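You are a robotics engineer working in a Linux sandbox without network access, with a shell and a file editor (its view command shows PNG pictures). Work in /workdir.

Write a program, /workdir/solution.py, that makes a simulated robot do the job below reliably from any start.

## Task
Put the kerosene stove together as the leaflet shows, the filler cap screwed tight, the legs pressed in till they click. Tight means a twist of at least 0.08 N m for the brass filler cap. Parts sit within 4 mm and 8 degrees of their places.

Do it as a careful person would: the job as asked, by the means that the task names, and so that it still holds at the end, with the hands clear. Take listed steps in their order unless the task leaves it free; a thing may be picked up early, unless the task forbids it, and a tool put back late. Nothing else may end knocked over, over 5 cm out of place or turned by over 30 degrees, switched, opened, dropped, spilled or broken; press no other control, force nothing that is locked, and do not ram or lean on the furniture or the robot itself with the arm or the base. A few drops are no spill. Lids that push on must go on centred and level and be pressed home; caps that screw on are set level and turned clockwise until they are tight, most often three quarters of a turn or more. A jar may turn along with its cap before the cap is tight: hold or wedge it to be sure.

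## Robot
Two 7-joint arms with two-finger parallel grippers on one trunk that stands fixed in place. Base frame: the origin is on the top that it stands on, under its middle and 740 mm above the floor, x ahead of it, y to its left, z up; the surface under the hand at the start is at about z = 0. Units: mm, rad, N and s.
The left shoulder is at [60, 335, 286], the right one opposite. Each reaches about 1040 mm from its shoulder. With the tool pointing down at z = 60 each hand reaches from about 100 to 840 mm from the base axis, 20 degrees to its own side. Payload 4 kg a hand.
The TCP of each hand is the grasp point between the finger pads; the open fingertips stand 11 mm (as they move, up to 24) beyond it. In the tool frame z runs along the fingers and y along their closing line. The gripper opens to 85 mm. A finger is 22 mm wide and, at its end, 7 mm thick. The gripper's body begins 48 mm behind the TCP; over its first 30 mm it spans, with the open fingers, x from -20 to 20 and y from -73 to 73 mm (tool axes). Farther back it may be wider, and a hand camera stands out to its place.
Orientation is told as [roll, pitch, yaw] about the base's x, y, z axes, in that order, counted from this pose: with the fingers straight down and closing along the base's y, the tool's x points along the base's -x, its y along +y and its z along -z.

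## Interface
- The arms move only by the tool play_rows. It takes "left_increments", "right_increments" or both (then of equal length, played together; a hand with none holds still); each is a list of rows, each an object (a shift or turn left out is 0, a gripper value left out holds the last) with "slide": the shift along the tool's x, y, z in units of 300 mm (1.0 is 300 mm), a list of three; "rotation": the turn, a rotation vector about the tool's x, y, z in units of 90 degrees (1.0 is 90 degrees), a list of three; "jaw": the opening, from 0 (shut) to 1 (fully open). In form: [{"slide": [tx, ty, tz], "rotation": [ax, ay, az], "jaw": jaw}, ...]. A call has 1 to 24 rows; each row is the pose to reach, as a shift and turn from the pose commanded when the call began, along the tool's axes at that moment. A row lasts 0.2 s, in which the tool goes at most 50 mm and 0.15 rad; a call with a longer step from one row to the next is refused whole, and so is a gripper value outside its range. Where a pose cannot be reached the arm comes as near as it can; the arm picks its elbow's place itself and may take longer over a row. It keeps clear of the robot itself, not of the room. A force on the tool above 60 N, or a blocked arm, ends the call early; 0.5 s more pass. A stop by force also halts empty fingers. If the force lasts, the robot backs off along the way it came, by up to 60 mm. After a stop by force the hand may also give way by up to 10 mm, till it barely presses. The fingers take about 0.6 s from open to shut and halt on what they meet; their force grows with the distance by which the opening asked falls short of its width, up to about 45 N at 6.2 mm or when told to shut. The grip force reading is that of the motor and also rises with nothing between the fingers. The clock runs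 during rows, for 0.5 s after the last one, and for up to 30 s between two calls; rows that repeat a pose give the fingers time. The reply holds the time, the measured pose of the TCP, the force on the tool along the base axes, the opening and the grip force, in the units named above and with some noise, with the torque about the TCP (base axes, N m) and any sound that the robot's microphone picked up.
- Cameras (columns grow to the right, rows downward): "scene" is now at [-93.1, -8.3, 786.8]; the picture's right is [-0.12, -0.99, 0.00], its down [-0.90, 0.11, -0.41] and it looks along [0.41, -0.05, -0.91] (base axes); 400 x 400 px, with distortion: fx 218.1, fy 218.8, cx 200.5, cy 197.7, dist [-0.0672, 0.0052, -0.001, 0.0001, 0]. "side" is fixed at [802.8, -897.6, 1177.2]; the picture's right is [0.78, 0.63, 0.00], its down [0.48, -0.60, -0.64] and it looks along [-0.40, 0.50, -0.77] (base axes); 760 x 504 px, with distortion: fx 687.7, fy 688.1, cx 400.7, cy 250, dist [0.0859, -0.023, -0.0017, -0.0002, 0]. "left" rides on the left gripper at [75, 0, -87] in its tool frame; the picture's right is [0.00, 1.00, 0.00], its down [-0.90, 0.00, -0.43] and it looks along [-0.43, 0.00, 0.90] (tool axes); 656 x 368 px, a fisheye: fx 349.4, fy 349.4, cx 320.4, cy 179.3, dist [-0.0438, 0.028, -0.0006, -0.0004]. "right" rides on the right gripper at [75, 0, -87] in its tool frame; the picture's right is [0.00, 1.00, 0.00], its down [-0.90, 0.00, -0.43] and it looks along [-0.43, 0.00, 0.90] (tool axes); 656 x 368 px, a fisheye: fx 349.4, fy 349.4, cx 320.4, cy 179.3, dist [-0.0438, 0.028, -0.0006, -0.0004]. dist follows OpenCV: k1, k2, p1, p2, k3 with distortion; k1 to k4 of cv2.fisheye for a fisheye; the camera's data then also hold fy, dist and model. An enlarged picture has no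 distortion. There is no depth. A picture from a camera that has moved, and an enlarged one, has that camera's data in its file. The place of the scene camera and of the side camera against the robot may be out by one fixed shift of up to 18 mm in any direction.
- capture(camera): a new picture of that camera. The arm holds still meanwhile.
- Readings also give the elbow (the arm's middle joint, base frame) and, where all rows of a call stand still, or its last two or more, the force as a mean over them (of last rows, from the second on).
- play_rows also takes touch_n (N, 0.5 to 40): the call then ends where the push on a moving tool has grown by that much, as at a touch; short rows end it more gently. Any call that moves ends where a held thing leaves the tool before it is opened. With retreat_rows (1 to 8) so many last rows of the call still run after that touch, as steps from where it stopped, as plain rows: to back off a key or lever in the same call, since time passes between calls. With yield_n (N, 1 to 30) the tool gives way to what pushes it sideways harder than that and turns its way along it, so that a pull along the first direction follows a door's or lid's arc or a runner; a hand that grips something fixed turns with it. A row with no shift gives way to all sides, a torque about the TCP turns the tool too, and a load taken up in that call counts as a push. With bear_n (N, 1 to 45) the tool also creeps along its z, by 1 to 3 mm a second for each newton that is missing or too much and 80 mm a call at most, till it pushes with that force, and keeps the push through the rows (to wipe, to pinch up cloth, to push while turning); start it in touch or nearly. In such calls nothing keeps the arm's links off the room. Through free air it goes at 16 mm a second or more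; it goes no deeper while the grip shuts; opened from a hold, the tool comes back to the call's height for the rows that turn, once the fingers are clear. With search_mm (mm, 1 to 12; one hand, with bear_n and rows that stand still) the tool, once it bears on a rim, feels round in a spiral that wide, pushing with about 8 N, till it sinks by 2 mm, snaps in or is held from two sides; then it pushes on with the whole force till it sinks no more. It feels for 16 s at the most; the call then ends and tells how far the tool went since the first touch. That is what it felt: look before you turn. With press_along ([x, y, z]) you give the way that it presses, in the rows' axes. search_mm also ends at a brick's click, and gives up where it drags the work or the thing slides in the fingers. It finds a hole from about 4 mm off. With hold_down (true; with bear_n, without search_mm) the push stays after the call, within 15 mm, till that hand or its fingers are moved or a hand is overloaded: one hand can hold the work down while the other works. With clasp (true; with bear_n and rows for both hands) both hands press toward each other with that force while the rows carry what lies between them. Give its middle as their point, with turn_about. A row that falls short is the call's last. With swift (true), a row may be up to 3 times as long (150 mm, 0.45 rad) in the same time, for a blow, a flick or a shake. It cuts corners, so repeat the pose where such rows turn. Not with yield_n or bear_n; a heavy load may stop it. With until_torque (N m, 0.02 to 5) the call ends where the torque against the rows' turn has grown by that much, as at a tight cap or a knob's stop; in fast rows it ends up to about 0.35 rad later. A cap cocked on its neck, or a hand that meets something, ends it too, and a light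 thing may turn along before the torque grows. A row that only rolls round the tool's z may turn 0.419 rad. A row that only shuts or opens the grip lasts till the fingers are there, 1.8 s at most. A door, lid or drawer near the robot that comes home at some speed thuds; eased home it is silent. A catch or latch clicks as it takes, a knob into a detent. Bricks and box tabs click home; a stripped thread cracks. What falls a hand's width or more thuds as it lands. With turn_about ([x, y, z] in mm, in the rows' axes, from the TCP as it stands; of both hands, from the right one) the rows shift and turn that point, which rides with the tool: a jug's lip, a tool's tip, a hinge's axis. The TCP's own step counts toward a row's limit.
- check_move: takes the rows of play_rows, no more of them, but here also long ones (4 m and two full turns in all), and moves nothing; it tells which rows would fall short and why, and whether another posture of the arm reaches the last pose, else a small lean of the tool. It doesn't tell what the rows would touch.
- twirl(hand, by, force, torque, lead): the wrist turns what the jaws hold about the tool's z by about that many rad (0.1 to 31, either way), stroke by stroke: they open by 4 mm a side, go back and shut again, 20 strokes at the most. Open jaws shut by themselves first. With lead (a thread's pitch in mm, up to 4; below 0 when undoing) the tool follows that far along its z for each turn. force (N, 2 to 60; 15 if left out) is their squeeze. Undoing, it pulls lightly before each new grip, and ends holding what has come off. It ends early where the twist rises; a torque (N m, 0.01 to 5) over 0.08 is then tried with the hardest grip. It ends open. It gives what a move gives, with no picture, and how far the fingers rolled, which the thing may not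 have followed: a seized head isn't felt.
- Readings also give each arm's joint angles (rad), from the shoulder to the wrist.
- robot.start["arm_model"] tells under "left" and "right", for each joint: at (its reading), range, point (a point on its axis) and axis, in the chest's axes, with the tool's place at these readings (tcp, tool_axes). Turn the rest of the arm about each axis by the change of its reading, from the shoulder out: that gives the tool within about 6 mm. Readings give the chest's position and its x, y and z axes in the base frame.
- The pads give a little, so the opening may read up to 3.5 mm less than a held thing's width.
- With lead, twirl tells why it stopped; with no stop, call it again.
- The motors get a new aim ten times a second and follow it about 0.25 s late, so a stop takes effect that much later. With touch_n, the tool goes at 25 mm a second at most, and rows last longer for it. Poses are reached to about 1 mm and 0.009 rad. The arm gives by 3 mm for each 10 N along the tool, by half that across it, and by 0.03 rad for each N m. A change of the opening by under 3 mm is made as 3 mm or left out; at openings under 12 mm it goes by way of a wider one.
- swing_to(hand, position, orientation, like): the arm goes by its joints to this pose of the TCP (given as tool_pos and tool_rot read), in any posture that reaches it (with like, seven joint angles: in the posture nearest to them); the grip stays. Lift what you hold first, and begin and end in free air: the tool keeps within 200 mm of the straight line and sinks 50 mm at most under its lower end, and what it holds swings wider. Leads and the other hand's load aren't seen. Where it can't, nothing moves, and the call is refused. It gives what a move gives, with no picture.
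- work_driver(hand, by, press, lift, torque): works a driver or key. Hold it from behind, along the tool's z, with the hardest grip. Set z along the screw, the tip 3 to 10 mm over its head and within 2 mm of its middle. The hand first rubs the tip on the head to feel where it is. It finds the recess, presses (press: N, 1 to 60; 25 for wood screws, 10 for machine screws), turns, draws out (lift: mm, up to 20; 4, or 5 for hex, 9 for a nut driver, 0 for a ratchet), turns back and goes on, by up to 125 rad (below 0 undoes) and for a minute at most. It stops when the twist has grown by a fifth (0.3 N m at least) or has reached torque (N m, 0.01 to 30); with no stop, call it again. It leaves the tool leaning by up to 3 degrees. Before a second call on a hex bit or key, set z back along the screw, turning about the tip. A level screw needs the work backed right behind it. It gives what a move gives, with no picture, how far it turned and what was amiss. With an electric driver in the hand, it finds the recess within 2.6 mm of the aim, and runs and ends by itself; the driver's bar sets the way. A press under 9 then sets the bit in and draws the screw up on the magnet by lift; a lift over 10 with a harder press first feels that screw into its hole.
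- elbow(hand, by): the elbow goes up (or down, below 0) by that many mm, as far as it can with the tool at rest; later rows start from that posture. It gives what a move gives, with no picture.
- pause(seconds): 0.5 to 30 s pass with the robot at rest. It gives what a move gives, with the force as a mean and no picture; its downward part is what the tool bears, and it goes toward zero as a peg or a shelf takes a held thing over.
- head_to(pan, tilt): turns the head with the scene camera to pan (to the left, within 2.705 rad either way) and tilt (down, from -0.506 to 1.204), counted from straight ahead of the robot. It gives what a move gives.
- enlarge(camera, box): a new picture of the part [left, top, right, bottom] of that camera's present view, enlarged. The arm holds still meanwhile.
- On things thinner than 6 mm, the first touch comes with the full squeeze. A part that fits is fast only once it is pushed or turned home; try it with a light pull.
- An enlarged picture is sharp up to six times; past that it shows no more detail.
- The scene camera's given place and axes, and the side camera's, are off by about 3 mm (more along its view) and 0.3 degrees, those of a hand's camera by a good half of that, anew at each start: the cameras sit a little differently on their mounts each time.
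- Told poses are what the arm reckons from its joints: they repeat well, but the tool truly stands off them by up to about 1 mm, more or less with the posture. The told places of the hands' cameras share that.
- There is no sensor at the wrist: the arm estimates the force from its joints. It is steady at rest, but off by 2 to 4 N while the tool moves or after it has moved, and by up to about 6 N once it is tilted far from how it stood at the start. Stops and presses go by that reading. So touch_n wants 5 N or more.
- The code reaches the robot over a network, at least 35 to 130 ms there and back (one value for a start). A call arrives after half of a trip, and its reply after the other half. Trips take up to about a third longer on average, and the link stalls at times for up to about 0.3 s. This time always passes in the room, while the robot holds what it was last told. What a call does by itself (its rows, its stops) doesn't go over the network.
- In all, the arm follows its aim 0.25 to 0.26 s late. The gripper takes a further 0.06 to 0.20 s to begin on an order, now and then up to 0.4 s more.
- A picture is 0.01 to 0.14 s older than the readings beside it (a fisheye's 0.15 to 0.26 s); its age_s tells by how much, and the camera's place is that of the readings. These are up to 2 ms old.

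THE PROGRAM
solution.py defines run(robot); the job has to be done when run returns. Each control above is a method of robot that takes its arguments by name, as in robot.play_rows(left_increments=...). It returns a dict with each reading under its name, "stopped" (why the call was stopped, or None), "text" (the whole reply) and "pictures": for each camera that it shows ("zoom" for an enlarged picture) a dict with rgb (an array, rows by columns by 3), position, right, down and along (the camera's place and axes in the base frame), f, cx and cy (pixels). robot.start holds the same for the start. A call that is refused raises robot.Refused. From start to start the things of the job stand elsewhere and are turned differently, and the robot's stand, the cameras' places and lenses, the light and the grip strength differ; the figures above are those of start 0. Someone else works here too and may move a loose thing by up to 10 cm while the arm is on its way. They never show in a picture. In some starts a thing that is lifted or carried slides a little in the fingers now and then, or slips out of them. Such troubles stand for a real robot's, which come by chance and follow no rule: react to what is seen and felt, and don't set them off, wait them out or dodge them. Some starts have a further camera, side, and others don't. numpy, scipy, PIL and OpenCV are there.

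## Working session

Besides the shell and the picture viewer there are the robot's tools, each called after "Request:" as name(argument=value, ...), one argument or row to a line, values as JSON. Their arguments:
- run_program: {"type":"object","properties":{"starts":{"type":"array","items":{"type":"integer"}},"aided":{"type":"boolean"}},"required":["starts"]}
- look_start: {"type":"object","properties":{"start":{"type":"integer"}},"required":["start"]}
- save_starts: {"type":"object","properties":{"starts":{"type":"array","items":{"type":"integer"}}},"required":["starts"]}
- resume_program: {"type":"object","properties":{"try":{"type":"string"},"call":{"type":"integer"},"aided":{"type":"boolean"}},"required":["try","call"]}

Start 0 reads:
clock: 0.0
left_tool_pos: [536.6, 84.2, 281.3]
left_tool_rot: [0.0, -0.002, 0.0]
left_ft_force: [0.0, 0.0, 0.0]
left_moment: [0.0, 0.0, 0.0]
left_gripper_width: 85.2
left_grasp_force: 0.0
left_joint angles: [0.024, 0.747, -0.99, 1.141, 0.606, 1.536, 2.253]
left_elbow: [342.2, 331.0, 597.9]
right_tool_pos: [464.4, -437.4, 295.8]
right_tool_rot: [0.0, 0.0, 0.0]
right_ft_force: [0.0, 0.0, 0.0]
right_moment: [0.0, 0.0, 0.0]
right_gripper_width: 85.2
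right_grasp_force: 0.0
right_joint angles: [0.487, 0.403, 1.091, 1.592, -0.363, 1.37, -2.498]
right_elbow: [215.0, -258.1, 671.0]
chest position: [-0.0, 0.0, 285.9]
chest axes: [[1.0, -0.0002, 0.0], [0.0002, 1.0, 0.0], [0.0, 0.0, 1.0]]
head pan, tilt: [-0.124, 1.145]
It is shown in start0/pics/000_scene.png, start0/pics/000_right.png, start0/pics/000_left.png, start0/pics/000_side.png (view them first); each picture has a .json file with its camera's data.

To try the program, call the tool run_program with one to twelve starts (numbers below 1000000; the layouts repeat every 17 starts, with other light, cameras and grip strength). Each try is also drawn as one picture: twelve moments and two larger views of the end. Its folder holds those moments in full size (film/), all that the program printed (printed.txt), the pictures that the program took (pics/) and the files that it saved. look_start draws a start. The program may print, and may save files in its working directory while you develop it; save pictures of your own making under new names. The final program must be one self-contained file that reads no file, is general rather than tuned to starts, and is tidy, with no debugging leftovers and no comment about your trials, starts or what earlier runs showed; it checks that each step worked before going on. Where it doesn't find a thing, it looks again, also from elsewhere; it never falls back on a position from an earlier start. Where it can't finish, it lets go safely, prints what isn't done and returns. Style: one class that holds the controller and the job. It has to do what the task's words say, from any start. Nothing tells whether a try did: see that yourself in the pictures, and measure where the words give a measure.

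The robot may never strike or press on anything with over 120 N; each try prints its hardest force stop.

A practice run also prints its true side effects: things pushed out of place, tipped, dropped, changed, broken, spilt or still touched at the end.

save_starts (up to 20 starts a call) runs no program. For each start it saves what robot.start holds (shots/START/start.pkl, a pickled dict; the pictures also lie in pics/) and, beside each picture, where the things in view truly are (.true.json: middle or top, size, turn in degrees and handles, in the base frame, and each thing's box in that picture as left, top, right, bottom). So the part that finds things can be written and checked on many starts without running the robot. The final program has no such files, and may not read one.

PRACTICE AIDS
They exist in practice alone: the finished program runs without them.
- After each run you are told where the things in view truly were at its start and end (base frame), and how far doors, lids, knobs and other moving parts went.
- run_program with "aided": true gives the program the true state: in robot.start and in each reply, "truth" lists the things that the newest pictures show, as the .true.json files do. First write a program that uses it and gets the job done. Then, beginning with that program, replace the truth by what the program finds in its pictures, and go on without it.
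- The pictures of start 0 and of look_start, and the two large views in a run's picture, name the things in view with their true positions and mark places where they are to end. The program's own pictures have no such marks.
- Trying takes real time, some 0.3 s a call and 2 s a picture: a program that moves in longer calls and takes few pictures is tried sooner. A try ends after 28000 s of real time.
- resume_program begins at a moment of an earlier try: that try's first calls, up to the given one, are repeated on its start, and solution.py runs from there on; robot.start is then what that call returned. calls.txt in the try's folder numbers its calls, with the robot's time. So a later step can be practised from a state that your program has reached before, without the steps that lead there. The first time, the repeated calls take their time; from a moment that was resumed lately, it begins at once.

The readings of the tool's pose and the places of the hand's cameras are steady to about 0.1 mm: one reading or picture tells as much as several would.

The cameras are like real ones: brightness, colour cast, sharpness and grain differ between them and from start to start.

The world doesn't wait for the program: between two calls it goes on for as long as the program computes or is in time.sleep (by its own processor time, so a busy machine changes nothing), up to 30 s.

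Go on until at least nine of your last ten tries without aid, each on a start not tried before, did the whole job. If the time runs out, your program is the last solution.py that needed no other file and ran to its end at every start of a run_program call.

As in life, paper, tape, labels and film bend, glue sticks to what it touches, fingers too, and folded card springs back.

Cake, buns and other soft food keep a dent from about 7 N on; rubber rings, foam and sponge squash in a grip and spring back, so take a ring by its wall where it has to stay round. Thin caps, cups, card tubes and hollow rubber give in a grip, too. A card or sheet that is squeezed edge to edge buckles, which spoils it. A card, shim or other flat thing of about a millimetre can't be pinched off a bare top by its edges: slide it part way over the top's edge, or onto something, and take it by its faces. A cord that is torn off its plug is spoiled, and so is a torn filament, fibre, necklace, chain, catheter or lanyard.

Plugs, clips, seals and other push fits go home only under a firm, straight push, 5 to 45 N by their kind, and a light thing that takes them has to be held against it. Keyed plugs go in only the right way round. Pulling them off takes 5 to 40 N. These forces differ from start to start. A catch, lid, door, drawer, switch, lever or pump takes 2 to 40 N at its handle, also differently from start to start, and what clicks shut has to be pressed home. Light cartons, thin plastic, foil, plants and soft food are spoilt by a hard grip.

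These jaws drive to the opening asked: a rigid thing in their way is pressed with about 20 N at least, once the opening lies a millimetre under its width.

```bash
cd /workdir; ls -laR . | head -50; cat start0/pics/*.json; nproc; free -g; python3 -V
```

```text
.:
total 16
drwxr-xr-x  4 agent agent 4096 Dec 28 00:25 .
drwxr-xr-x 22 root  root  4096 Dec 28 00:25 ..
drwxr-xr-x  2 agent agent 4096 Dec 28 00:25 pics
drwxr-xr-x  3 agent agent 4096 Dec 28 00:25 start0

./pics:
total 8
drwxr-xr-x 2 agent agent 4096 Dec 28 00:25 .
drwxr-xr-x 4 agent agent 4096 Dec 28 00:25 ..

./start0:
total 12
drwxr-xr-x 3 agent agent 4096 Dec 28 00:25 .
drwxr-xr-x 4 agent agent 4096 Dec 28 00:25 ..
drwxr-xr-x 2 agent agent 4096 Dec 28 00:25 pics

./start0/pics:
total 1424
drwxr-xr-x 2 agent agent   4096 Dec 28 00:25 .
drwxr-xr-x 3 agent agent   4096 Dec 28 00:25 ..
-rw-r--r-- 1 agent agent    268 Jan  1  1970 000_left.json
-rw-r--r-- 1 agent agent 355094 Jan  1  1970 000_left.png
-rw-r--r-- 1 agent agent    271 Jan  1  1970 000_right.json
-rw-r--r-- 1 agent agent 384738 Jan  1  1970 000_right.png
-rw-r--r-- 1 agent agent    272 Jan  1  1970 000_scene.json
-rw-r--r-- 1 agent agent 224475 Jan  1  1970 000_scene.png
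-rw-r--r-- 1 agent agent    274 Jan  1  1970 000_side.json
-rw-r--r-- 1 agent agent 464358 Jan  1  1970 000_side.png
{"position": [461.5, 83.5, 367.8], "right": [0.0004, 1.0, 0.0022], "down": [0.9026, -0.0013, 0.4307], "along": [0.4307, 0.0019, -0.9026], "f": 349.4, "cx": 320.4, "cy": 179.3, "fy": 349.4, "dist": [-0.0438, 0.028, -0.0006, -0.0004], "model": "fisheye", "age_s": 0.184}{"position": [388.7, -438.1, 382.2], "right": [-0.0006, 1.0, 0.0016], "down": [0.9031, -0.0001, 0.4295], "along": [0.4296, 0.0017, -0.9031], "f": 349.4, "cx": 320.4, "cy": 179.3, "fy": 349.4, "dist": [-0.0438, 0.028, -0.0006, -0.0004], "model": "fisheye", "age_s": 0.228}{"position": [-93.1, -8.3, 786.8], "right": [-0.1234, -0.9924, 0.0], "down": [-0.9034, 0.1123, -0.4137], "along": [0.4106, -0.051, -0.9104], "f": 218.1, "cx": 200.5, "cy": 197.7, "fy": 218.8, "dist": [-0.0672, 0.0052, -0.001, 0.0001, 0], "model": "radial", "age_s": 0.037}{"position": [802.8, -897.6, 1177.2], "right": [0.7799, 0.6259, 0.0], "down": [0.4817, -0.6002, -0.6386], "along": [-0.3997, 0.498, -0.7696], "f": 687.7, "cx": 400.7, "cy": 250.0, "fy": 688.1, "dist": [0.0859, -0.023, -0.0017, -0.0002, 0], "model": "radial", "age_s": 0.063}2
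               total        used        free      shared  buff/cache   available
Mem:               3           0           3           0           0           3
Swap:              0           0           0
Python 3.13.15
```

View /workdir/start0/pics/000_scene.png

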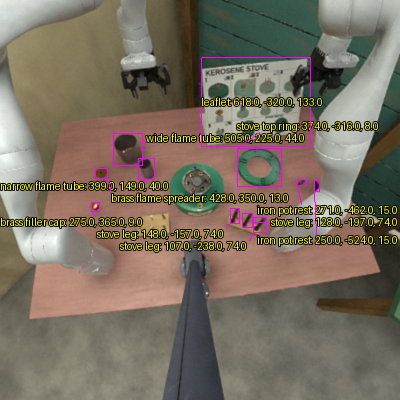

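View /workdir/start0/pics/000_right.png

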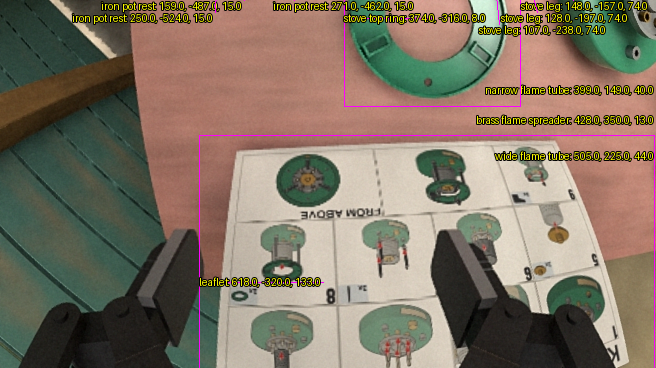

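View /workdir/start0/pics/000_left.png

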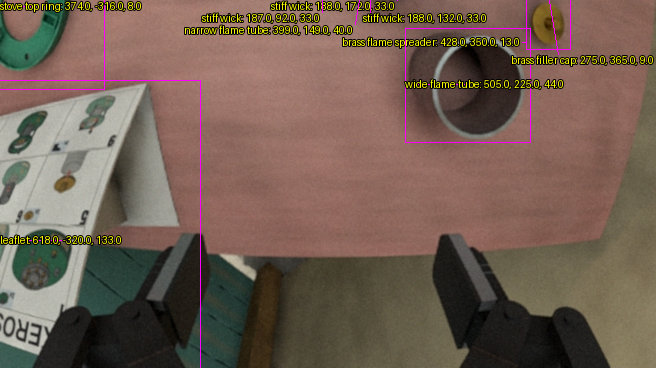

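View /workdir/start0/pics/000_side.png

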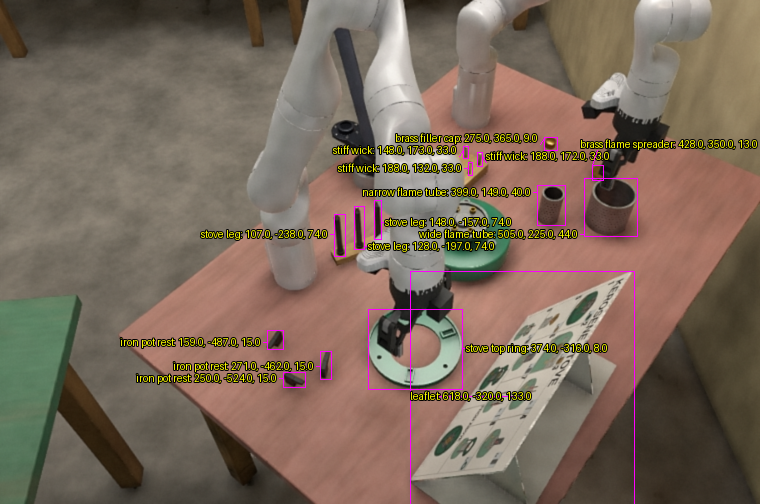

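Request:
save_starts(
  starts=[0,1,2,3,4,5,6,7,8,9,10,11,12,13,14,15,16],
)

```text
shots/0: start.pkl, pics/000_scene.true.json, pics/000_right.true.json, pics/000_left.true.json, pics/000_side.true.json
shots/1: start.pkl, pics/000_scene.true.json, pics/000_right.true.json, pics/000_left.true.json, pics/000_side.true.json
shots/2: start.pkl, pics/000_scene.true.json, pics/000_right.true.json, pics/000_left.true.json, pics/000_side.true.json
shots/3: start.pkl, pics/000_scene.true.json, pics/000_right.true.json, pics/000_left.true.json, pics/000_side.true.json
shots/4: start.pkl, pics/000_scene.true.json, pics/000_right.true.json, pics/000_left.true.json, pics/000_side.true.json
shots/5: start.pkl, pics/000_scene.true.json, pics/000_right.true.json, pics/000_left.true.json, pics/000_side.true.json
shots/6: start.pkl, pics/000_scene.true.json, pics/000_right.true.json, pics/000_left.true.json, pics/000_side.true.json
shots/7: start.pkl, pics/000_scene.true.json, pics/000_right.true.json, pics/000_left.true.json, pics/000_side.true.json
shots/8: start.pkl, pics/000_scene.true.json, pics/000_right.true.json, pics/000_left.true.json, pics/000_side.true.json
shots/9: start.pkl, pics/000_scene.true.json, pics/000_right.true.json, pics/000_left.true.json, pics/000_side.true.json
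shots/10: start.pkl, pics/000_scene.true.json, pics/000_right.true.json, pics/000_left.true.json, pics/000_side.true.json
shots/11: start.pkl, pics/000_scene.true.json, pics/000_right.true.json, pics/000_left.true.json, pics/000_side.true.json
shots/12: start.pkl, pics/000_scene.true.json, pics/000_right.true.json, pics/000_left.true.json, pics/000_side.true.json
shots/13: start.pkl, pics/000_scene.true.json, pics/000_right.true.json, pics/000_left.true.json, pics/000_side.true.json
shots/14: start.pkl, pics/000_scene.true.json, pics/000_right.true.json, pics/000_left.true.json, pics/000_side.true.json
shots/15: start.pkl, pics/000_scene.true.json, pics/000_right.true.json, pics/000_left.true.json, pics/000_side.true.json
shots/16: start.pkl, pics/000_scene.true.json, pics/000_right.true.json, pics/000_left.true.json, pics/000_side.true.json
```

Request:
look_start(
  start=1,
)

```text
clock: 0.0
left_tool_pos: [460.1, -2.1, 366.6]
left_tool_rot: [0.002, -0.002, -0.005]
left_ft_force: [0.0, 0.0, 0.0]
left_moment: [0.0, 0.0, 0.0]
left_gripper_width: 85.3
left_grasp_force: 0.0
left_joint angles: [0.569, 0.529, -0.25, 0.976, 0.127, 1.653, 2.372]
left_elbow: [241.0, 220.9, 650.1]
right_tool_pos: [445.2, -528.2, 336.1]
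right_tool_rot: [-0.002, -0.002, 0.0]
right_ft_force: [0.0, 0.0, 0.0]
right_moment: [0.0, 0.0, 0.0]
right_gripper_width: 85.3
right_grasp_force: 0.1
right_joint angles: [0.021, 0.328, 0.712, 1.435, -0.213, 1.454, -2.452]
right_elbow: [200.1, -334.0, 682.8]
chest position: [0.1, 0.0, 285.9]
chest axes: [[1.0, -0.0002, 0.0], [0.0002, 1.0, 0.0], [0.0, 0.0, 1.0]]
head pan, tilt: [-0.422, 1.105]
pictures: runs/002_start1/pics/000_scene.png, runs/002_start1/pics/000_right.png, runs/002_start1/pics/000_left.png, runs/002_start1/pics/000_side.png
```

```bash
cd /workdir; ls -R shots/0 runs; cat shots/0/pics/000_scene.true.json; echo; python3 -c "
import pickle
d=pickle.load(open('shots/0/start.pkl','rb'))
for k,v in d.items():
    if k=='pictures':
        for c,p in v.items(): print(c,{a:(b if a!='rgb' else b.shape) for a,b in p.items()})
    else: print(k,repr(v))
"
```

```text
runs:
002_start1

runs/002_start1:
pics

runs/002_start1/pics:
000_left.json
000_left.png
000_right.json
000_right.png
000_scene.json
000_scene.png
000_side.json
000_side.png

shots/0:
pics
start.pkl

shots/0/pics:
000_left.json
000_left.png
000_left.true.json
000_right.json
000_right.png
000_right.true.json
000_scene.json
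000_scene.png
000_scene.true.json
000_side.json
000_side.png
000_side.true.json
{"time_s": 0.0, "things": [{"name": "stiff wick", "centre": [148.0, 173.0, 33.0], "size": [8.0, 8.0, 58.0], "yaw": -91.0, "tilt": 0, "foot_top_z": [4.0, 62.0]}, {"name": "stiff wick", "centre": [188.0, 172.0, 33.0], "size": [8.0, 8.0, 58.0], "yaw": -91.0, "tilt": 0, "foot_top_z": [4.0, 62.0]}, {"name": "stiff wick", "centre": [188.0, 132.0, 33.0], "size": [8.0, 8.0, 58.0], "yaw": -91.0, "tilt": 0, "foot_top_z": [4.0, 62.0]}, {"name": "stiff wick", "centre": [187.0, 92.0, 33.0], "size": [8.0, 8.0, 58.0], "yaw": -91.0, "tilt": 0, "foot_top_z": [4.0, 62.0]}, {"name": "narrow flame tube", "centre": [399.0, 149.0, 40.0], "size": [48.0, 48.0, 80.0], "yaw": -95.0, "tilt": 0, "foot_top_z": [0.0, 80.0], "box": [138, 158, 154, 179]}, {"name": "brass flame spreader", "centre": [428.0, 350.0, 13.0], "size": [50.0, 50.0, 25.0], "yaw": 141.0, "tilt": 0, "foot_top_z": [0.0, 25.0], "box": [95, 168, 107, 178]}, {"name": "wide flame tube", "centre": [505.0, 225.0, 44.0], "size": [94.0, 94.0, 88.0], "yaw": 105.0, "tilt": 0, "foot_top_z": [0.0, 88.0], "box": [113, 133, 142, 165]}, {"name": "stove top ring", "centre": [374.0, -316.0, 8.0], "size": [184.0, 181.0, 15.0], "yaw": -90.0, "tilt": 0, "foot_top_z": [0.0, 15.0], "box": [237, 148, 281, 186]}, {"name": "iron pot rest", "centre": [271.0, -462.0, 15.0], "size": [43.0, 9.0, 30.0], "yaw": -62.0, "tilt": 0, "foot_top_z": [0.0, 30.0], "box": [297, 179, 306, 185]}, {"name": "iron pot rest", "centre": [159.0, -487.0, 15.0], "size": [43.0, 9.0, 30.0], "yaw": 105.0, "tilt": 0, "foot_top_z": [0.0, 30.0]}, {"name": "iron pot rest", "centre": [250.0, -524.0, 15.0], "size": [43.0, 9.0, 30.0], "yaw": -170.0, "tilt": 0, "foot_top_z": [0.0, 30.0], "box": [314, 180, 319, 191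]}, {"name": "brass filler cap", "centre": [275.0, 365.0, 9.0], "size": [27.0, 27.0, 18.0], "yaw": -80.0, "tilt": 0, "foot_top_z": [0.0, 18.0], "box": [91, 202, 99, 211]}, {"name": "stove leg", "centre": [148.0, -157.0, 74.0], "size": [18.0, 18.0, 136.0], "yaw": -117.0, "tilt": 0, "foot_top_z": [6.0, 142.0], "box": [230, 208, 239, 223]}, {"name": "stove leg", "centre": [128.0, -197.0, 74.0], "size": [18.0, 18.0, 136.0], "yaw": -117.0, "tilt": 0, "foot_top_z": [6.0, 142.0], "box": [242, 213, 252, 227]}, {"name": "stove leg", "centre": [107.0, -238.0, 74.0], "size": [18.0, 18.0, 136.0], "yaw": -117.0, "tilt": 0, "foot_top_z": [6.0, 142.0], "box": [253, 217, 266, 232]}, {"name": "leaflet", "centre": [618.0, -320.0, 133.0], "size": [420.0, 193.0, 265.0], "yaw": -87.0, "tilt": 0, "foot_top_z": [0.0, 265.0], "box": [201, 57, 310, 146]}]}
stopped None
text 'clock: 0.0\nleft_tool_pos: [536.6, 84.2, 281.3]\nleft_tool_rot: [0.0, -0.002, 0.0]\nleft_ft_force: [0.0, 0.0, 0.0]\nleft_moment: [0.0, 0.0, 0.0]\nleft_gripper_width: 85.2\nleft_grasp_force: 0.0\nleft_joint angles: [0.024, 0.747, -0.99, 1.141, 0.606, 1.536, 2.253]\nleft_elbow: [342.2, 331.0, 597.9]\nright_tool_pos: [464.4, -437.4, 295.8]\nright_tool_rot: [0.0, 0.0, 0.0]\nright_ft_force: [0.0, 0.0, 0.0]\nright_moment: [0.0, 0.0, 0.0]\nright_gripper_width: 85.2\nright_grasp_force: 0.0\nright_joint angles: [0.487, 0.403, 1.091, 1.592, -0.363, 1.37, -2.498]\nright_elbow: [215.0, -258.1, 671.0]\nchest position: [-0.0, 0.0, 285.9]\nchest axes: [[1.0, -0.0002, 0.0], [0.0002, 1.0, 0.0], [0.0, 0.0, 1.0]]\nhead pan, tilt: [-0.124, 1.145]'
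clock 0.0
left_tool_pos [536.6, 84.2, 281.3]
left_tool_rot [0.0, -0.002, 0.0]
left_ft_force [0.0, 0.0, 0.0]
left_moment [0.0, 0.0, 0.0]
left_gripper_width 85.2
left_grasp_force 0.0
left_joint angles [0.024, 0.747, -0.99, 1.141, 0.606, 1.536, 2.253]
left_elbow [342.2, 331.0, 597.9]
right_tool_pos [464.4, -437.4, 295.8]
right_tool_rot [0.0, 0.0, 0.0]
right_ft_force [0.0, 0.0, 0.0]
right_moment [0.0, 0.0, 0.0]
right_gripper_width 85.2
right_grasp_force 0.0
right_joint angles [0.487, 0.403, 1.091, 1.592, -0.363, 1.37, -2.498]
right_elbow [215.0, -258.1, 671.0]
chest position [-0.0, 0.0, 285.9]
chest axes [[1.0, -0.0002, 0.0], [0.0002, 1.0, 0.0], [0.0, 0.0, 1.0]]
head pan, tilt [-0.124, 1.145]
scene {'position': array([-93.1,  -8.3, 786.8]), 'right': array([-0.1234, -0.9924,  0.    ]), 'down': array([-0.9034,  0.1123, -0.4137]), 'along': array([ 0.4106, -0.051 , -0.9104]), 'f': 218.1, 'cx': 200.5, 'cy': 197.7, 'fy': 218.8, 'dist': array([-0.0672,  0.0052, -0.001 ,  0.0001,  0.    ]), 'model': 'radial', 'age_s': 0.037, 'rgb': (400, 400, 3)}
right {'position': array([ 388.7, -438.1,  382.2]), 'right': array([-6.0e-04,  1.0e+00,  1.6e-03]), 'down': array([ 9.031e-01, -1.000e-04,  4.295e-01]), 'along': array([ 0.4296,  0.0017, -0.9031]), 'f': 349.4, 'cx': 320.4, 'cy': 179.3, 'fy': 349.4, 'dist': array([-0.0438,  0.028 , -0.0006, -0.0004]), 'model': 'fisheye', 'age_s': 0.228, 'rgb': (368, 656, 3)}
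left {'position': array([461.5,  83.5, 367.8]), 'right': array([4.0e-04, 1.0e+00, 2.2e-03]), 'down': array([ 0.9026, -0.0013,  0.4307]), 'along': array([ 0.4307,  0.0019, -0.9026]), 'f': 349.4, 'cx': 320.4, 'cy': 179.3, 'fy': 349.4, 'dist': array([-0.0438,  0.028 , -0.0006, -0.0004]), 'model': 'fisheye', 'age_s': 0.184, 'rgb': (368, 656, 3)}
side {'position': array([ 802.8, -897.6, 1177.2]), 'right': array([0.7799, 0.6259, 0.    ]), 'down': array([ 0.4817, -0.6002, -0.6386]), 'along': array([-0.3997,  0.498 , -0.7696]), 'f': 687.7, 'cx': 400.7, 'cy': 250.0, 'fy': 688.1, 'dist': array([ 0.0859, -0.023 , -0.0017, -0.0002,  0.    ]), 'model': 'radial', 'age_s': 0.063, 'rgb': (504, 760, 3)}
arm_model {'left': {'at': [0.02443, 0.74787, -0.9889, 1.14092, 0.6058, 1.53659, 2.25409], 'range': [[-3.05433, 3.05433], [-2.19911, 2.19911], [-3.05433, 3.05433], [0.03491, 2.53073], [-3.05433, 3.05433], [-2.04204, 2.04204], [-3.05433, 3.05433]], 'point': [[60.0, 330.0, -128.3], [60.1, 335.4, 0.0], [203.3, 338.2, 154.3], [342.3, 331.3, 312.2], [469.9, 166.4, 308.7], [536.6, 84.2, 305.0], [536.6, 84.2, 137.6]], 'axis': [[0.0, 0.0, -1.0], [0.0245, 0.9997, 0.0], [0.6798, -0.0166, 0.7332], [0.6258, 0.5344, -0.5681], [0.6309, -0.7751, -0.0341], [0.7756, 0.6313, 0.0012], [0.001, 0.0006, -1.0]], 'slides': [False, False, False, False, False, False, False], 'tcp': [536.7, 84.2, -4.5], 'tool_axes': [[-1.0, 0.0, -0.001], [0.0, 1.0, 0.0006], [0.001, 0.0006, -1.0]]}, 'right': {'at': [0.48764, 0.40369, 1.09048, 1.59122, -0.36338, 1.36956, -2.49722], 'range': [[-3.05433, 3.05433], [-2.19911, 2.19911], [-3.05433, 3.05433], [0.03491, 2.53073], [-3.05433, 3.05433], [-2.04204, 2.04204], [-3.05433, 3.05433]], 'point': [[60.0, -330.0, -128.3], [62.5, -334.7, 0.0], [138.5, -301.6, 193.5], [214.8, -257.9, 384.7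], [381.3, -375.4, 340.8], [464.4, -437.5, 319.6], [464.5, -437.4, 152.1]], 'axis': [[0.0, 0.0, 1.0], [-0.4686, 0.8834, 0.0], [-0.3471, -0.1841, -0.9196], [0.5039, 0.7904, -0.3484], [-0.7837, 0.5879, 0.2002], [0.6001, 0.7999, -0.0001], [0.0004, -0.0001, 1.0]], 'slides': [False, False, False, False, False, False, False], 'tcp': [464.4, -437.3, 10.1], 'tool_axes': [[-1.0, -0.0008, 0.0004], [-0.0008, 1.0, 0.0001], [-0.0004, 0.0001, -1.0]]}}
```

```bash
cd /workdir; python3 -c "
import json,glob,pickle
import numpy as np
for s in range(17):
    seen={}
    d=pickle.load(open(f'shots/{s}/start.pkl','rb'))
    for f in glob.glob(f'shots/{s}/pics/*.true.json'):
        for t in json.load(open(f))['things']:
            seen[(t['name'],tuple(t['centre']))]=t
    print('==',s, d['left_tool_pos'], d['right_tool_pos'], d['head pan, tilt'], list(d['pictures']), d['chest position'], d['pictures']['scene']['position'], d['pictures']['scene']['f'], d['pictures']['left']['f'])
    by={}
    for k,t in sorted(seen.items()):
        by.setdefault((k[0],tuple(t['size'])),[]).append((*[int(x) for x in t['centre']],int(t['yaw'])))
    for k,v in by.items(): print('  ',k,v)
"
python3 -c "
from PIL import Image
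import pickle
ims=[Image.fromarray(pickle.load(open(f'/workdir/shots/{s}/start.pkl','rb'))['pictures']['scene']['rgb']) for s in range(17)]
W=Image.new('RGB',(2000,1600))
for i,m in enumerate(ims): W.paste(m,((i%5)*400,(i//5)*400))
W.save('/workdir/pics/all_scene.png')
print([m.size for m in ims])
"
```

```text
== 0 [536.6, 84.2, 281.3] [464.4, -437.4, 295.8] [-0.124, 1.145] ['scene', 'right', 'left', 'side'] [-0.0, 0.0, 285.9] [-93.1  -8.3 786.8] 218.1 349.4
   ('brass filler cap', (27.0, 27.0, 18.0)) [(275, 365, 9, -80)]
   ('brass flame spreader', (50.0, 50.0, 25.0)) [(428, 350, 13, 141)]
   ('iron pot rest', (43.0, 9.0, 30.0)) [(159, -487, 15, 105), (250, -524, 15, -170), (271, -462, 15, -62)]
   ('leaflet', (420.0, 193.0, 265.0)) [(618, -320, 133, -87)]
   ('narrow flame tube', (48.0, 48.0, 80.0)) [(399, 149, 40, -95)]
   ('stiff wick', (8.0, 8.0, 58.0)) [(148, 173, 33, -91), (187, 92, 33, -91), (188, 132, 33, -91), (188, 172, 33, -91)]
   ('stove leg', (18.0, 18.0, 136.0)) [(107, -238, 74, -117), (128, -197, 74, -117), (148, -157, 74, -117)]
   ('stove top ring', (184.0, 181.0, 15.0)) [(374, -316, 8, -90)]
   ('wide flame tube', (94.0, 94.0, 88.0)) [(505, 225, 44, 105)]
== 1 [460.1, -2.1, 366.6] [445.2, -528.2, 336.1] [-0.422, 1.105] ['scene', 'right', 'left', 'side'] [0.1, 0.0, 285.9] [-95.4 -29.  789.5] 187.1 349.4
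   ('brass filler cap', (27.0, 27.0, 18.0)) [(43, 215, 9, 166)]
   ('brass flame spreader', (50.0, 50.0, 25.0)) [(266, 200, 13, 157)]
   ('iron pot rest', (43.0, 9.0, 30.0)) [(131, -476, 15, -8), (195, -562, 15, -132), (314, -585, 15, 49)]
   ('narrow flame tube', (48.0, 48.0, 80.0)) [(542, -4, 40, 2)]
   ('stiff wick', (8.0, 8.0, 58.0)) [(139, 103, 33, -84), (143, 64, 33, -84), (147, 24, 33, -84), (179, 107, 33, -84), (183, 68, 33, -84), (187, 28, 33, -84)]
   ('stove leg', (18.0, 18.0, 136.0)) [(136, -270, 74, -56), (161, -307, 74, -56)]
   ('stove top ring', (184.0, 181.0, 15.0)) [(377, -348, 8, -90)]
   ('wide flame tube', (94.0, 94.0, 88.0)) [(392, 159, 44, -120)]
== 2 [413.9, 201.4, 354.8] [491.7, -231.0, 320.1] [-0.016, 1.005] ['scene', 'right', 'left', 'side'] [0.1, -0.1, 285.8] [-81.1  -1.3 797. ] 217.8 349.4
   ('brass filler cap', (27.0, 27.0, 18.0)) [(127, 139, 9, 156)]
   ('brass flame spreader', (50.0, 50.0, 25.0)) [(175, 388, 13, 143)]
   ('iron pot rest', (43.0, 9.0, 30.0)) [(149, -265, 15, -101), (158, -401, 15, 33), (224, -316, 15, -159)]
   ('narrow flame tube', (48.0, 48.0, 80.0)) [(266, 348, 40, -166)]
   ('stiff wick', (8.0, 8.0, 58.0)) [(320, 251, 33, -83), (325, 211, 33, -83), (330, 172, 33, -83), (360, 256, 33, -83), (365, 216, 33, -83), (370, 177, 33, -83)]
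   ('stove leg', (18.0, 18.0, 136.0)) [(116, -169, 74, -113), (134, -128, 74, -113)]
   ('stove top ring', (184.0, 181.0, 15.0)) [(377, -207, 8, -90)]
   ('wide flame tube', (94.0, 94.0, 88.0)) [(458, 368, 44, 161)]
== 3 [365.2, 89.7, 349.6] [374.5, -266.8, 329.3] [0.103, 1.077] ['scene', 'right', 'left', 'side'] [-0.0, -0.1, 285.8] [-87.2   7.5 791.5] 210.3 349.4
   ('brass filler cap', (27.0, 27.0, 18.0)) [(331, 147, 9, 111)]
   ('brass flame spreader', (50.0, 50.0, 25.0)) [(49, -102, 13, 8)]
   ('iron pot rest', (43.0, 9.0, 30.0)) [(756, -254, 15, -149), (851, -84, 15, 44), (901, -263, 15, -52)]
   ('narrow flame tube', (48.0, 48.0, 80.0)) [(34, 165, 40, 87)]
   ('stiff wick', (8.0, 8.0, 58.0)) [(256, -245, 33, -20), (269, -208, 33, -20), (293, -259, 33, -20), (307, -221, 33, -20), (331, -273, 33, -20), (344, -235, 33, -20)]
   ('stove leg', (18.0, 18.0, 136.0)) [(578, -205, 74, -28), (618, -226, 74, -28)]
   ('stove top ring', (184.0, 181.0, 15.0)) [(702, 23, 8, 0)]
   ('wide flame tube', (94.0, 94.0, 88.0)) [(190, 1, 44, 101)]
== 4 [443.5, 442.9, 357.4] [375.6, -24.2, 361.1] [0.152, 1.127] ['scene', 'right', 'left', 'side'] [0.1, -0.3, 285.7] [-91.9  10.4 788. ] 187.9 349.4
   ('brass filler cap', (27.0, 27.0, 18.0)) [(239, 463, 9, -159)]
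   ('brass flame spreader', (50.0, 50.0, 25.0)) [(462, 555, 13, 23)]
   ('iron pot rest', (43.0, 9.0, 30.0)) [(54, -217, 15, 32), (135, -15, 15, -173), (165, -246, 15, 132)]
   ('narrow flame tube', (48.0, 48.0, 80.0)) [(325, 407, 40, 103)]
   ('stiff wick', (8.0, 8.0, 58.0)) [(219, 353, 33, -76), (228, 314, 33, -76), (238, 276, 33, -76), (257, 363, 33, -76), (267, 324, 33, -76), (277, 285, 33, -76)]
   ('stove leg', (18.0, 18.0, 136.0)) [(242, -139, 74, -103), (252, -95, 74, -103)]
   ('stove top ring', (184.0, 181.0, 15.0)) [(377, -136, 8, -90)]
   ('wide flame tube', (94.0, 94.0, 88.0)) [(460, 395, 44, 53)]
== 5 [310.0, 722.3, 306.0] [373.9, -42.8, 358.6] [0.099, 0.984] ['scene', 'right', 'left', 'side'] [-0.0, -0.0, 285.8] [-79.8   8.1 798.7] 198.4 349.4
   ('brass filler cap', (27.0, 27.0, 18.0)) [(115, 393, 9, 3)]
   ('brass flame spreader', (50.0, 50.0, 25.0)) [(512, 500, 13, 110)]
   ('iron pot rest', (43.0, 9.0, 30.0)) [(203, -238, 15, -95), (256, -324, 15, 81), (338, -389, 15, -149)]
   ('narrow flame tube', (48.0, 48.0, 80.0)) [(443, 310, 40, 64)]
   ('stiff wick', (8.0, 8.0, 58.0)) [(241, 346, 33, -66), (257, 309, 33, -66), (273, 273, 33, -66), (278, 362, 33, -66), (293, 325, 33, -66), (309, 289, 33, -66)]
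   ('stove leg', (18.0, 18.0, 136.0)) [(184, -48, 74, -83), (190, -93, 74, -83)]
   ('stove top ring', (184.0, 181.0, 15.0)) [(377, -136, 8, -90)]
   ('wide flame tube', (94.0, 94.0, 88.0)) [(574, 391, 44, 22)]
== 6 [433.8, 544.5, 273.9] [375.9, -9.1, 326.8] [0.251, 1.201] ['scene', 'right', 'left', 'side'] [-0.1, 0.0, 285.8] [-99.6  15.6 783.2] 193.4 349.4
   ('brass filler cap', (27.0, 27.0, 18.0)) [(138, 520, 9, -96)]
   ('brass flame spreader', (50.0, 50.0, 25.0)) [(41, 431, 13, -43)]
   ('iron pot rest', (43.0, 9.0, 30.0)) [(29, -106, 15, -41), (121, -211, 15, -66), (177, -323, 15, 141)]
   ('narrow flame tube', (48.0, 48.0, 80.0)) [(384, 289, 40, -144)]
   ('stiff wick', (8.0, 8.0, 58.0)) [(118, 258, 33, -125), (141, 291, 33, -125), (150, 235, 33, -125), (164, 323, 33, -125), (173, 268, 33, -125), (196, 300, 33, -125)]
   ('stove leg', (18.0, 18.0, 136.0)) [(124, -17, 74, -119), (146, 23, 74, -119)]
   ('stove top ring', (184.0, 181.0, 15.0)) [(341, -101, 8, -90)]
   ('wide flame tube', (94.0, 94.0, 88.0)) [(363, 406, 44, 55)]
== 7 [457.7, 46.2, 367.0] [531.5, -473.0, 260.2] [-0.003, 1.148] ['scene', 'right', 'left', 'side'] [-0.0, 0.0, 285.6] [-9.290e+01 -3.000e-01  7.865e+02] 233.3 349.4
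   ('brass filler cap', (27.0, 27.0, 18.0)) [(93, 85, 9, -23)]
   ('brass flame spreader', (50.0, 50.0, 25.0)) [(212, 415, 13, 4)]
   ('iron pot rest', (43.0, 9.0, 30.0)) [(130, -139, 15, 108), (225, -414, 15, 156), (306, -504, 15, 9)]
   ('narrow flame tube', (48.0, 48.0, 80.0)) [(524, 45, 40, 115)]
   ('stiff wick', (8.0, 8.0, 58.0)) [(349, 118, 33, -92), (351, 158, 33, -92), (352, 198, 33, -92), (389, 117, 33, -92), (391, 157, 33, -92), (392, 197, 33, -92)]
   ('stove leg', (18.0, 18.0, 136.0)) [(161, -229, 74, -57), (186, -266, 74, -57)]
   ('stove top ring', (184.0, 181.0, 15.0)) [(377, -278, 8, -90)]
   ('wide flame tube', (94.0, 94.0, 88.0)) [(524, 216, 44, 144)]
== 8 [421.5, 184.9, 359.9] [474.5, -264.9, 341.8] [0.049, 1.134] ['scene', 'right', 'left', 'side'] [0.0, -0.2, 285.8] [-91.8   3.4 787.5] 236.0 349.4
   ('brass filler cap', (27.0, 27.0, 18.0)) [(179, 398, 9, -131)]
   ('brass flame spreader', (50.0, 50.0, 25.0)) [(248, 500, 13, 113)]
   ('iron pot rest', (43.0, 9.0, 30.0)) [(227, -326, 15, 128), (295, -440, 15, 16), (386, -450, 15, -13)]
   ('narrow flame tube', (48.0, 48.0, 80.0)) [(413, 212, 40, 69)]
   ('stiff wick', (8.0, 8.0, 58.0)) [(103, 250, 33, -74), (114, 212, 33, -74), (125, 174, 33, -74), (142, 261, 33, -74), (153, 223, 33, -74), (164, 185, 33, -74)]
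   ('stove leg', (18.0, 18.0, 136.0)) [(203, -192, 74, -107), (216, -149, 74, -107)]
   ('stove top ring', (184.0, 181.0, 15.0)) [(377, -207, 8, -90)]
   ('wide flame tube', (94.0, 94.0, 88.0)) [(402, 384, 44, -47)]
== 9 [395.3, 236.1, 298.5] [435.0, -148.1, 328.8] [-0.009, 1.037] ['scene', 'right', 'left', 'side'] [-0.1, 0.0, 285.8] [-8.360e+01 -6.000e-01  7.946e+02] 217.0 349.4
   ('brass filler cap', (27.0, 27.0, 18.0)) [(140, 359, 9, -18)]
   ('brass flame spreader', (50.0, 50.0, 25.0)) [(451, 390, 13, 71)]
   ('iron pot rest', (43.0, 9.0, 30.0)) [(145, -86, 15, 112), (155, -222, 15, 145), (228, -440, 15, -134)]
   ('narrow flame tube', (48.0, 48.0, 80.0)) [(318, 422, 40, 163)]
   ('stiff wick', (8.0, 8.0, 58.0)) [(252, 231, 33, -110), (266, 269, 33, -110), (280, 306, 33, -110), (289, 217, 33, -110), (303, 255, 33, -110), (317, 292, 33, -110)]
   ('stove leg', (18.0, 18.0, 136.0)) [(235, -188, 74, -89), (235, -143, 74, -89)]
   ('stove top ring', (184.0, 181.0, 15.0)) [(377, -207, 8, -90)]
   ('wide flame tube', (94.0, 94.0, 88.0)) [(533, 204, 44, -140)]
== 10 [455.7, -66.3, 367.2] [415.7, -529.7, 360.6] [-0.391, 1.114] ['scene', 'right', 'left', 'side'] [0.0, -0.1, 286.0] [-95.2 -26.6 788.9] 199.1 349.4
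   ('brass filler cap', (27.0, 27.0, 18.0)) [(50, 86, 9, -71)]
   ('brass flame spreader', (50.0, 50.0, 25.0)) [(269, 146, 13, -49)]
   ('iron pot rest', (43.0, 9.0, 30.0)) [(32, -421, 15, 152), (249, -624, 15, 85), (284, -571, 15, 108)]
   ('narrow flame tube', (48.0, 48.0, 80.0)) [(466, -88, 40, 52)]
   ('stiff wick', (8.0, 8.0, 58.0)) [(113, -4, 33, -82), (118, -44, 33, -82), (124, -83, 33, -82), (152, 2, 33, -82), (158, -38, 33, -82), (163, -78, 33, -82)]
   ('stove leg', (18.0, 18.0, 136.0)) [(206, -350, 74, -71), (220, -393, 74, -71)]
   ('stove top ring', (184.0, 181.0, 15.0)) [(377, -419, 8, -90)]
   ('wide flame tube', (94.0, 94.0, 88.0)) [(388, 84, 44, -77)]
== 11 [443.5, 121.6, 320.4] [462.7, -284.9, 354.3] [-0.056, 1.049] ['scene', 'right', 'left', 'side'] [0.0, -0.1, 285.7] [-84.6  -4.2 793.7] 224.0 349.4
   ('brass filler cap', (27.0, 27.0, 18.0)) [(357, 322, 9, 160)]
   ('brass flame spreader', (50.0, 50.0, 25.0)) [(427, 380, 13, 133)]
   ('iron pot rest', (43.0, 9.0, 30.0)) [(266, -432, 15, -47), (285, -327, 15, -45), (323, -394, 15, -34)]
   ('narrow flame tube', (48.0, 48.0, 80.0)) [(275, 352, 40, 173)]
   ('stiff wick', (8.0, 8.0, 58.0)) [(148, 91, 33, -110), (162, 128, 33, -110), (175, 166, 33, -110), (185, 77, 33, -110), (199, 114, 33, -110), (213, 152, 33, -110)]
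   ('stove leg', (18.0, 18.0, 136.0)) [(227, -211, 74, -94), (230, -167, 74, -94)]
   ('stove top ring', (184.0, 181.0, 15.0)) [(412, -242, 8, -90)]
   ('wide flame tube', (94.0, 94.0, 88.0)) [(462, 259, 44, -60)]
== 12 [499.7, 214.6, 297.4] [484.7, -247.1, 292.4] [0.03, 1.086] ['scene', 'right', 'left', 'side'] [0.3, -0.1, 285.7] [-87.5   2.2 790.9] 235.6 349.4
   ('brass filler cap', (27.0, 27.0, 18.0)) [(286, 473, 9, 8)]
   ('brass flame spreader', (50.0, 50.0, 25.0)) [(326, 412, 13, 163)]
   ('iron pot rest', (43.0, 9.0, 30.0)) [(237, -348, 15, -107), (263, -411, 15, 42), (276, -324, 15, -46)]
   ('narrow flame tube', (48.0, 48.0, 80.0)) [(379, 237, 40, -128)]
   ('stiff wick', (8.0, 8.0, 58.0)) [(187, 251, 33, -113), (202, 288, 33, -113), (218, 325, 33, -113), (224, 236, 33, -113), (239, 273, 33, -113), (255, 310, 33, -113)]
   ('stove leg', (18.0, 18.0, 136.0)) [(225, -199, 74, -127), (252, -163, 74, -127)]
   ('stove top ring', (184.0, 181.0, 15.0)) [(377, -207, 8, -90)]
   ('wide flame tube', (94.0, 94.0, 88.0)) [(485, 334, 44, 131)]
== 13 [415.4, 350.9, 358.9] [373.7, -45.0, 339.6] [0.049, 1.201] ['scene', 'right', 'left', 'side'] [0.1, 0.1, 285.9] [-97.6   3.  783.2] 212.9 349.4
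   ('brass filler cap', (27.0, 27.0, 18.0)) [(240, 301, 9, -55)]
   ('brass flame spreader', (50.0, 50.0, 25.0)) [(522, 219, 13, -72)]
   ('iron pot rest', (43.0, 9.0, 30.0)) [(115, -169, 15, 91), (152, -238, 15, 169), (406, -421, 15, 88)]
   ('narrow flame tube', (48.0, 48.0, 80.0)) [(499, 313, 40, -49)]
   ('stiff wick', (8.0, 8.0, 58.0)) [(133, 267, 33, -64), (151, 231, 33, -64), (168, 195, 33, -64), (169, 285, 33, -64), (187, 249, 33, -64), (204, 213, 33, -64)]
   ('stove leg', (18.0, 18.0, 136.0)) [(184, -87, 74, -91), (185, -42, 74, -91)]
   ('stove top ring', (184.0, 181.0, 15.0)) [(412, -171, 8, -90)]
   ('wide flame tube', (94.0, 94.0, 88.0)) [(338, 381, 44, 57)]
== 14 [420.7, 185.5, 301.4] [481.4, -251.6, 331.5] [0.045, 1.119] ['scene', 'right', 'left', 'side'] [-0.1, -0.0, 285.9] [-90.4   3.1 788.6] 205.0 349.4
   ('brass filler cap', (27.0, 27.0, 18.0)) [(487, 439, 9, -156)]
   ('brass flame spreader', (50.0, 50.0, 25.0)) [(255, 348, 13, -44)]
   ('iron pot rest', (43.0, 9.0, 30.0)) [(143, -281, 15, 172), (214, -303, 15, 24), (262, -423, 15, -33)]
   ('narrow flame tube', (48.0, 48.0, 80.0)) [(421, 201, 40, 154)]
   ('stiff wick', (8.0, 8.0, 58.0)) [(71, 178, 33, -117), (89, 214, 33, -117), (106, 160, 33, -117), (106, 249, 33, -117), (124, 196, 33, -117), (142, 232, 33, -117)]
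   ('stove leg', (18.0, 18.0, 136.0)) [(120, -138, 74, -109), (134, -96, 74, -109)]
   ('stove top ring', (184.0, 181.0, 15.0)) [(377, -207, 8, -90)]
   ('wide flame tube', (94.0, 94.0, 88.0)) [(388, 332, 44, 141)]
== 15 [423.9, 177.6, 305.0] [433.5, -151.3, 325.7] [0.023, 1.131] ['scene', 'right', 'left', 'side'] [0.0, -0.0, 285.9] [-91.4   1.6 787.8] 206.5 349.4
   ('brass filler cap', (27.0, 27.0, 18.0)) [(306, 488, 9, 125)]
   ('brass flame spreader', (50.0, 50.0, 25.0)) [(271, 415, 13, -5)]
   ('iron pot rest', (43.0, 9.0, 30.0)) [(175, -407, 15, 19), (245, -390, 15, 180), (334, -419, 15, -72)]
   ('narrow flame tube', (48.0, 48.0, 80.0)) [(316, 305, 40, -118)]
   ('stiff wick', (8.0, 8.0, 58.0)) [(159, 219, 33, -124), (181, 252, 33, -124), (192, 197, 33, -124), (203, 285, 33, -124), (214, 230, 33, -124), (236, 263, 33, -124)]
   ('stove leg', (18.0, 18.0, 136.0)) [(144, -58, 74, -53), (172, -94, 74, -53)]
   ('stove top ring', (184.0, 181.0, 15.0)) [(377, -207, 8, -90)]
   ('wide flame tube', (94.0, 94.0, 88.0)) [(480, 295, 44, 127)]
== 16 [439.9, 136.7, 321.2] [424.4, -176.8, 315.9] [-0.028, 1.002] ['scene', 'right', 'left', 'side'] [0.0, 0.1, 285.8] [-80.9  -2.2 797.3] 222.7 349.4
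   ('brass filler cap', (27.0, 27.0, 18.0)) [(294, 399, 9, 22)]
   ('brass flame spreader', (50.0, 50.0, 25.0)) [(393, 426, 13, 81)]
   ('iron pot rest', (43.0, 9.0, 30.0)) [(168, -260, 15, -73), (251, -365, 15, 28), (282, -447, 15, -94)]
   ('narrow flame tube', (48.0, 48.0, 80.0)) [(519, 123, 40, -114)]
   ('stiff wick', (8.0, 8.0, 58.0)) [(230, 282, 33, -87), (232, 242, 33, -87), (234, 203, 33, -87), (270, 285, 33, -87), (272, 245, 33, -87), (274, 205, 33, -87)]
   ('stove leg', (18.0, 18.0, 136.0)) [(133, -177, 74, -105), (145, -134, 74, -105)]
   ('stove top ring', (184.0, 181.0, 15.0)) [(412, -242, 8, -90)]
   ('wide flame tube', (94.0, 94.0, 88.0)) [(473, 310, 44, 27)]
[(400, 400), (400, 400), (400, 400), (400, 400), (400, 400), (400, 400), (400, 400), (400, 400), (400, 400), (400, 400), (400, 400), (400, 400), (400, 400), (400, 400), (400, 400), (400, 400), (400, 400)]
```

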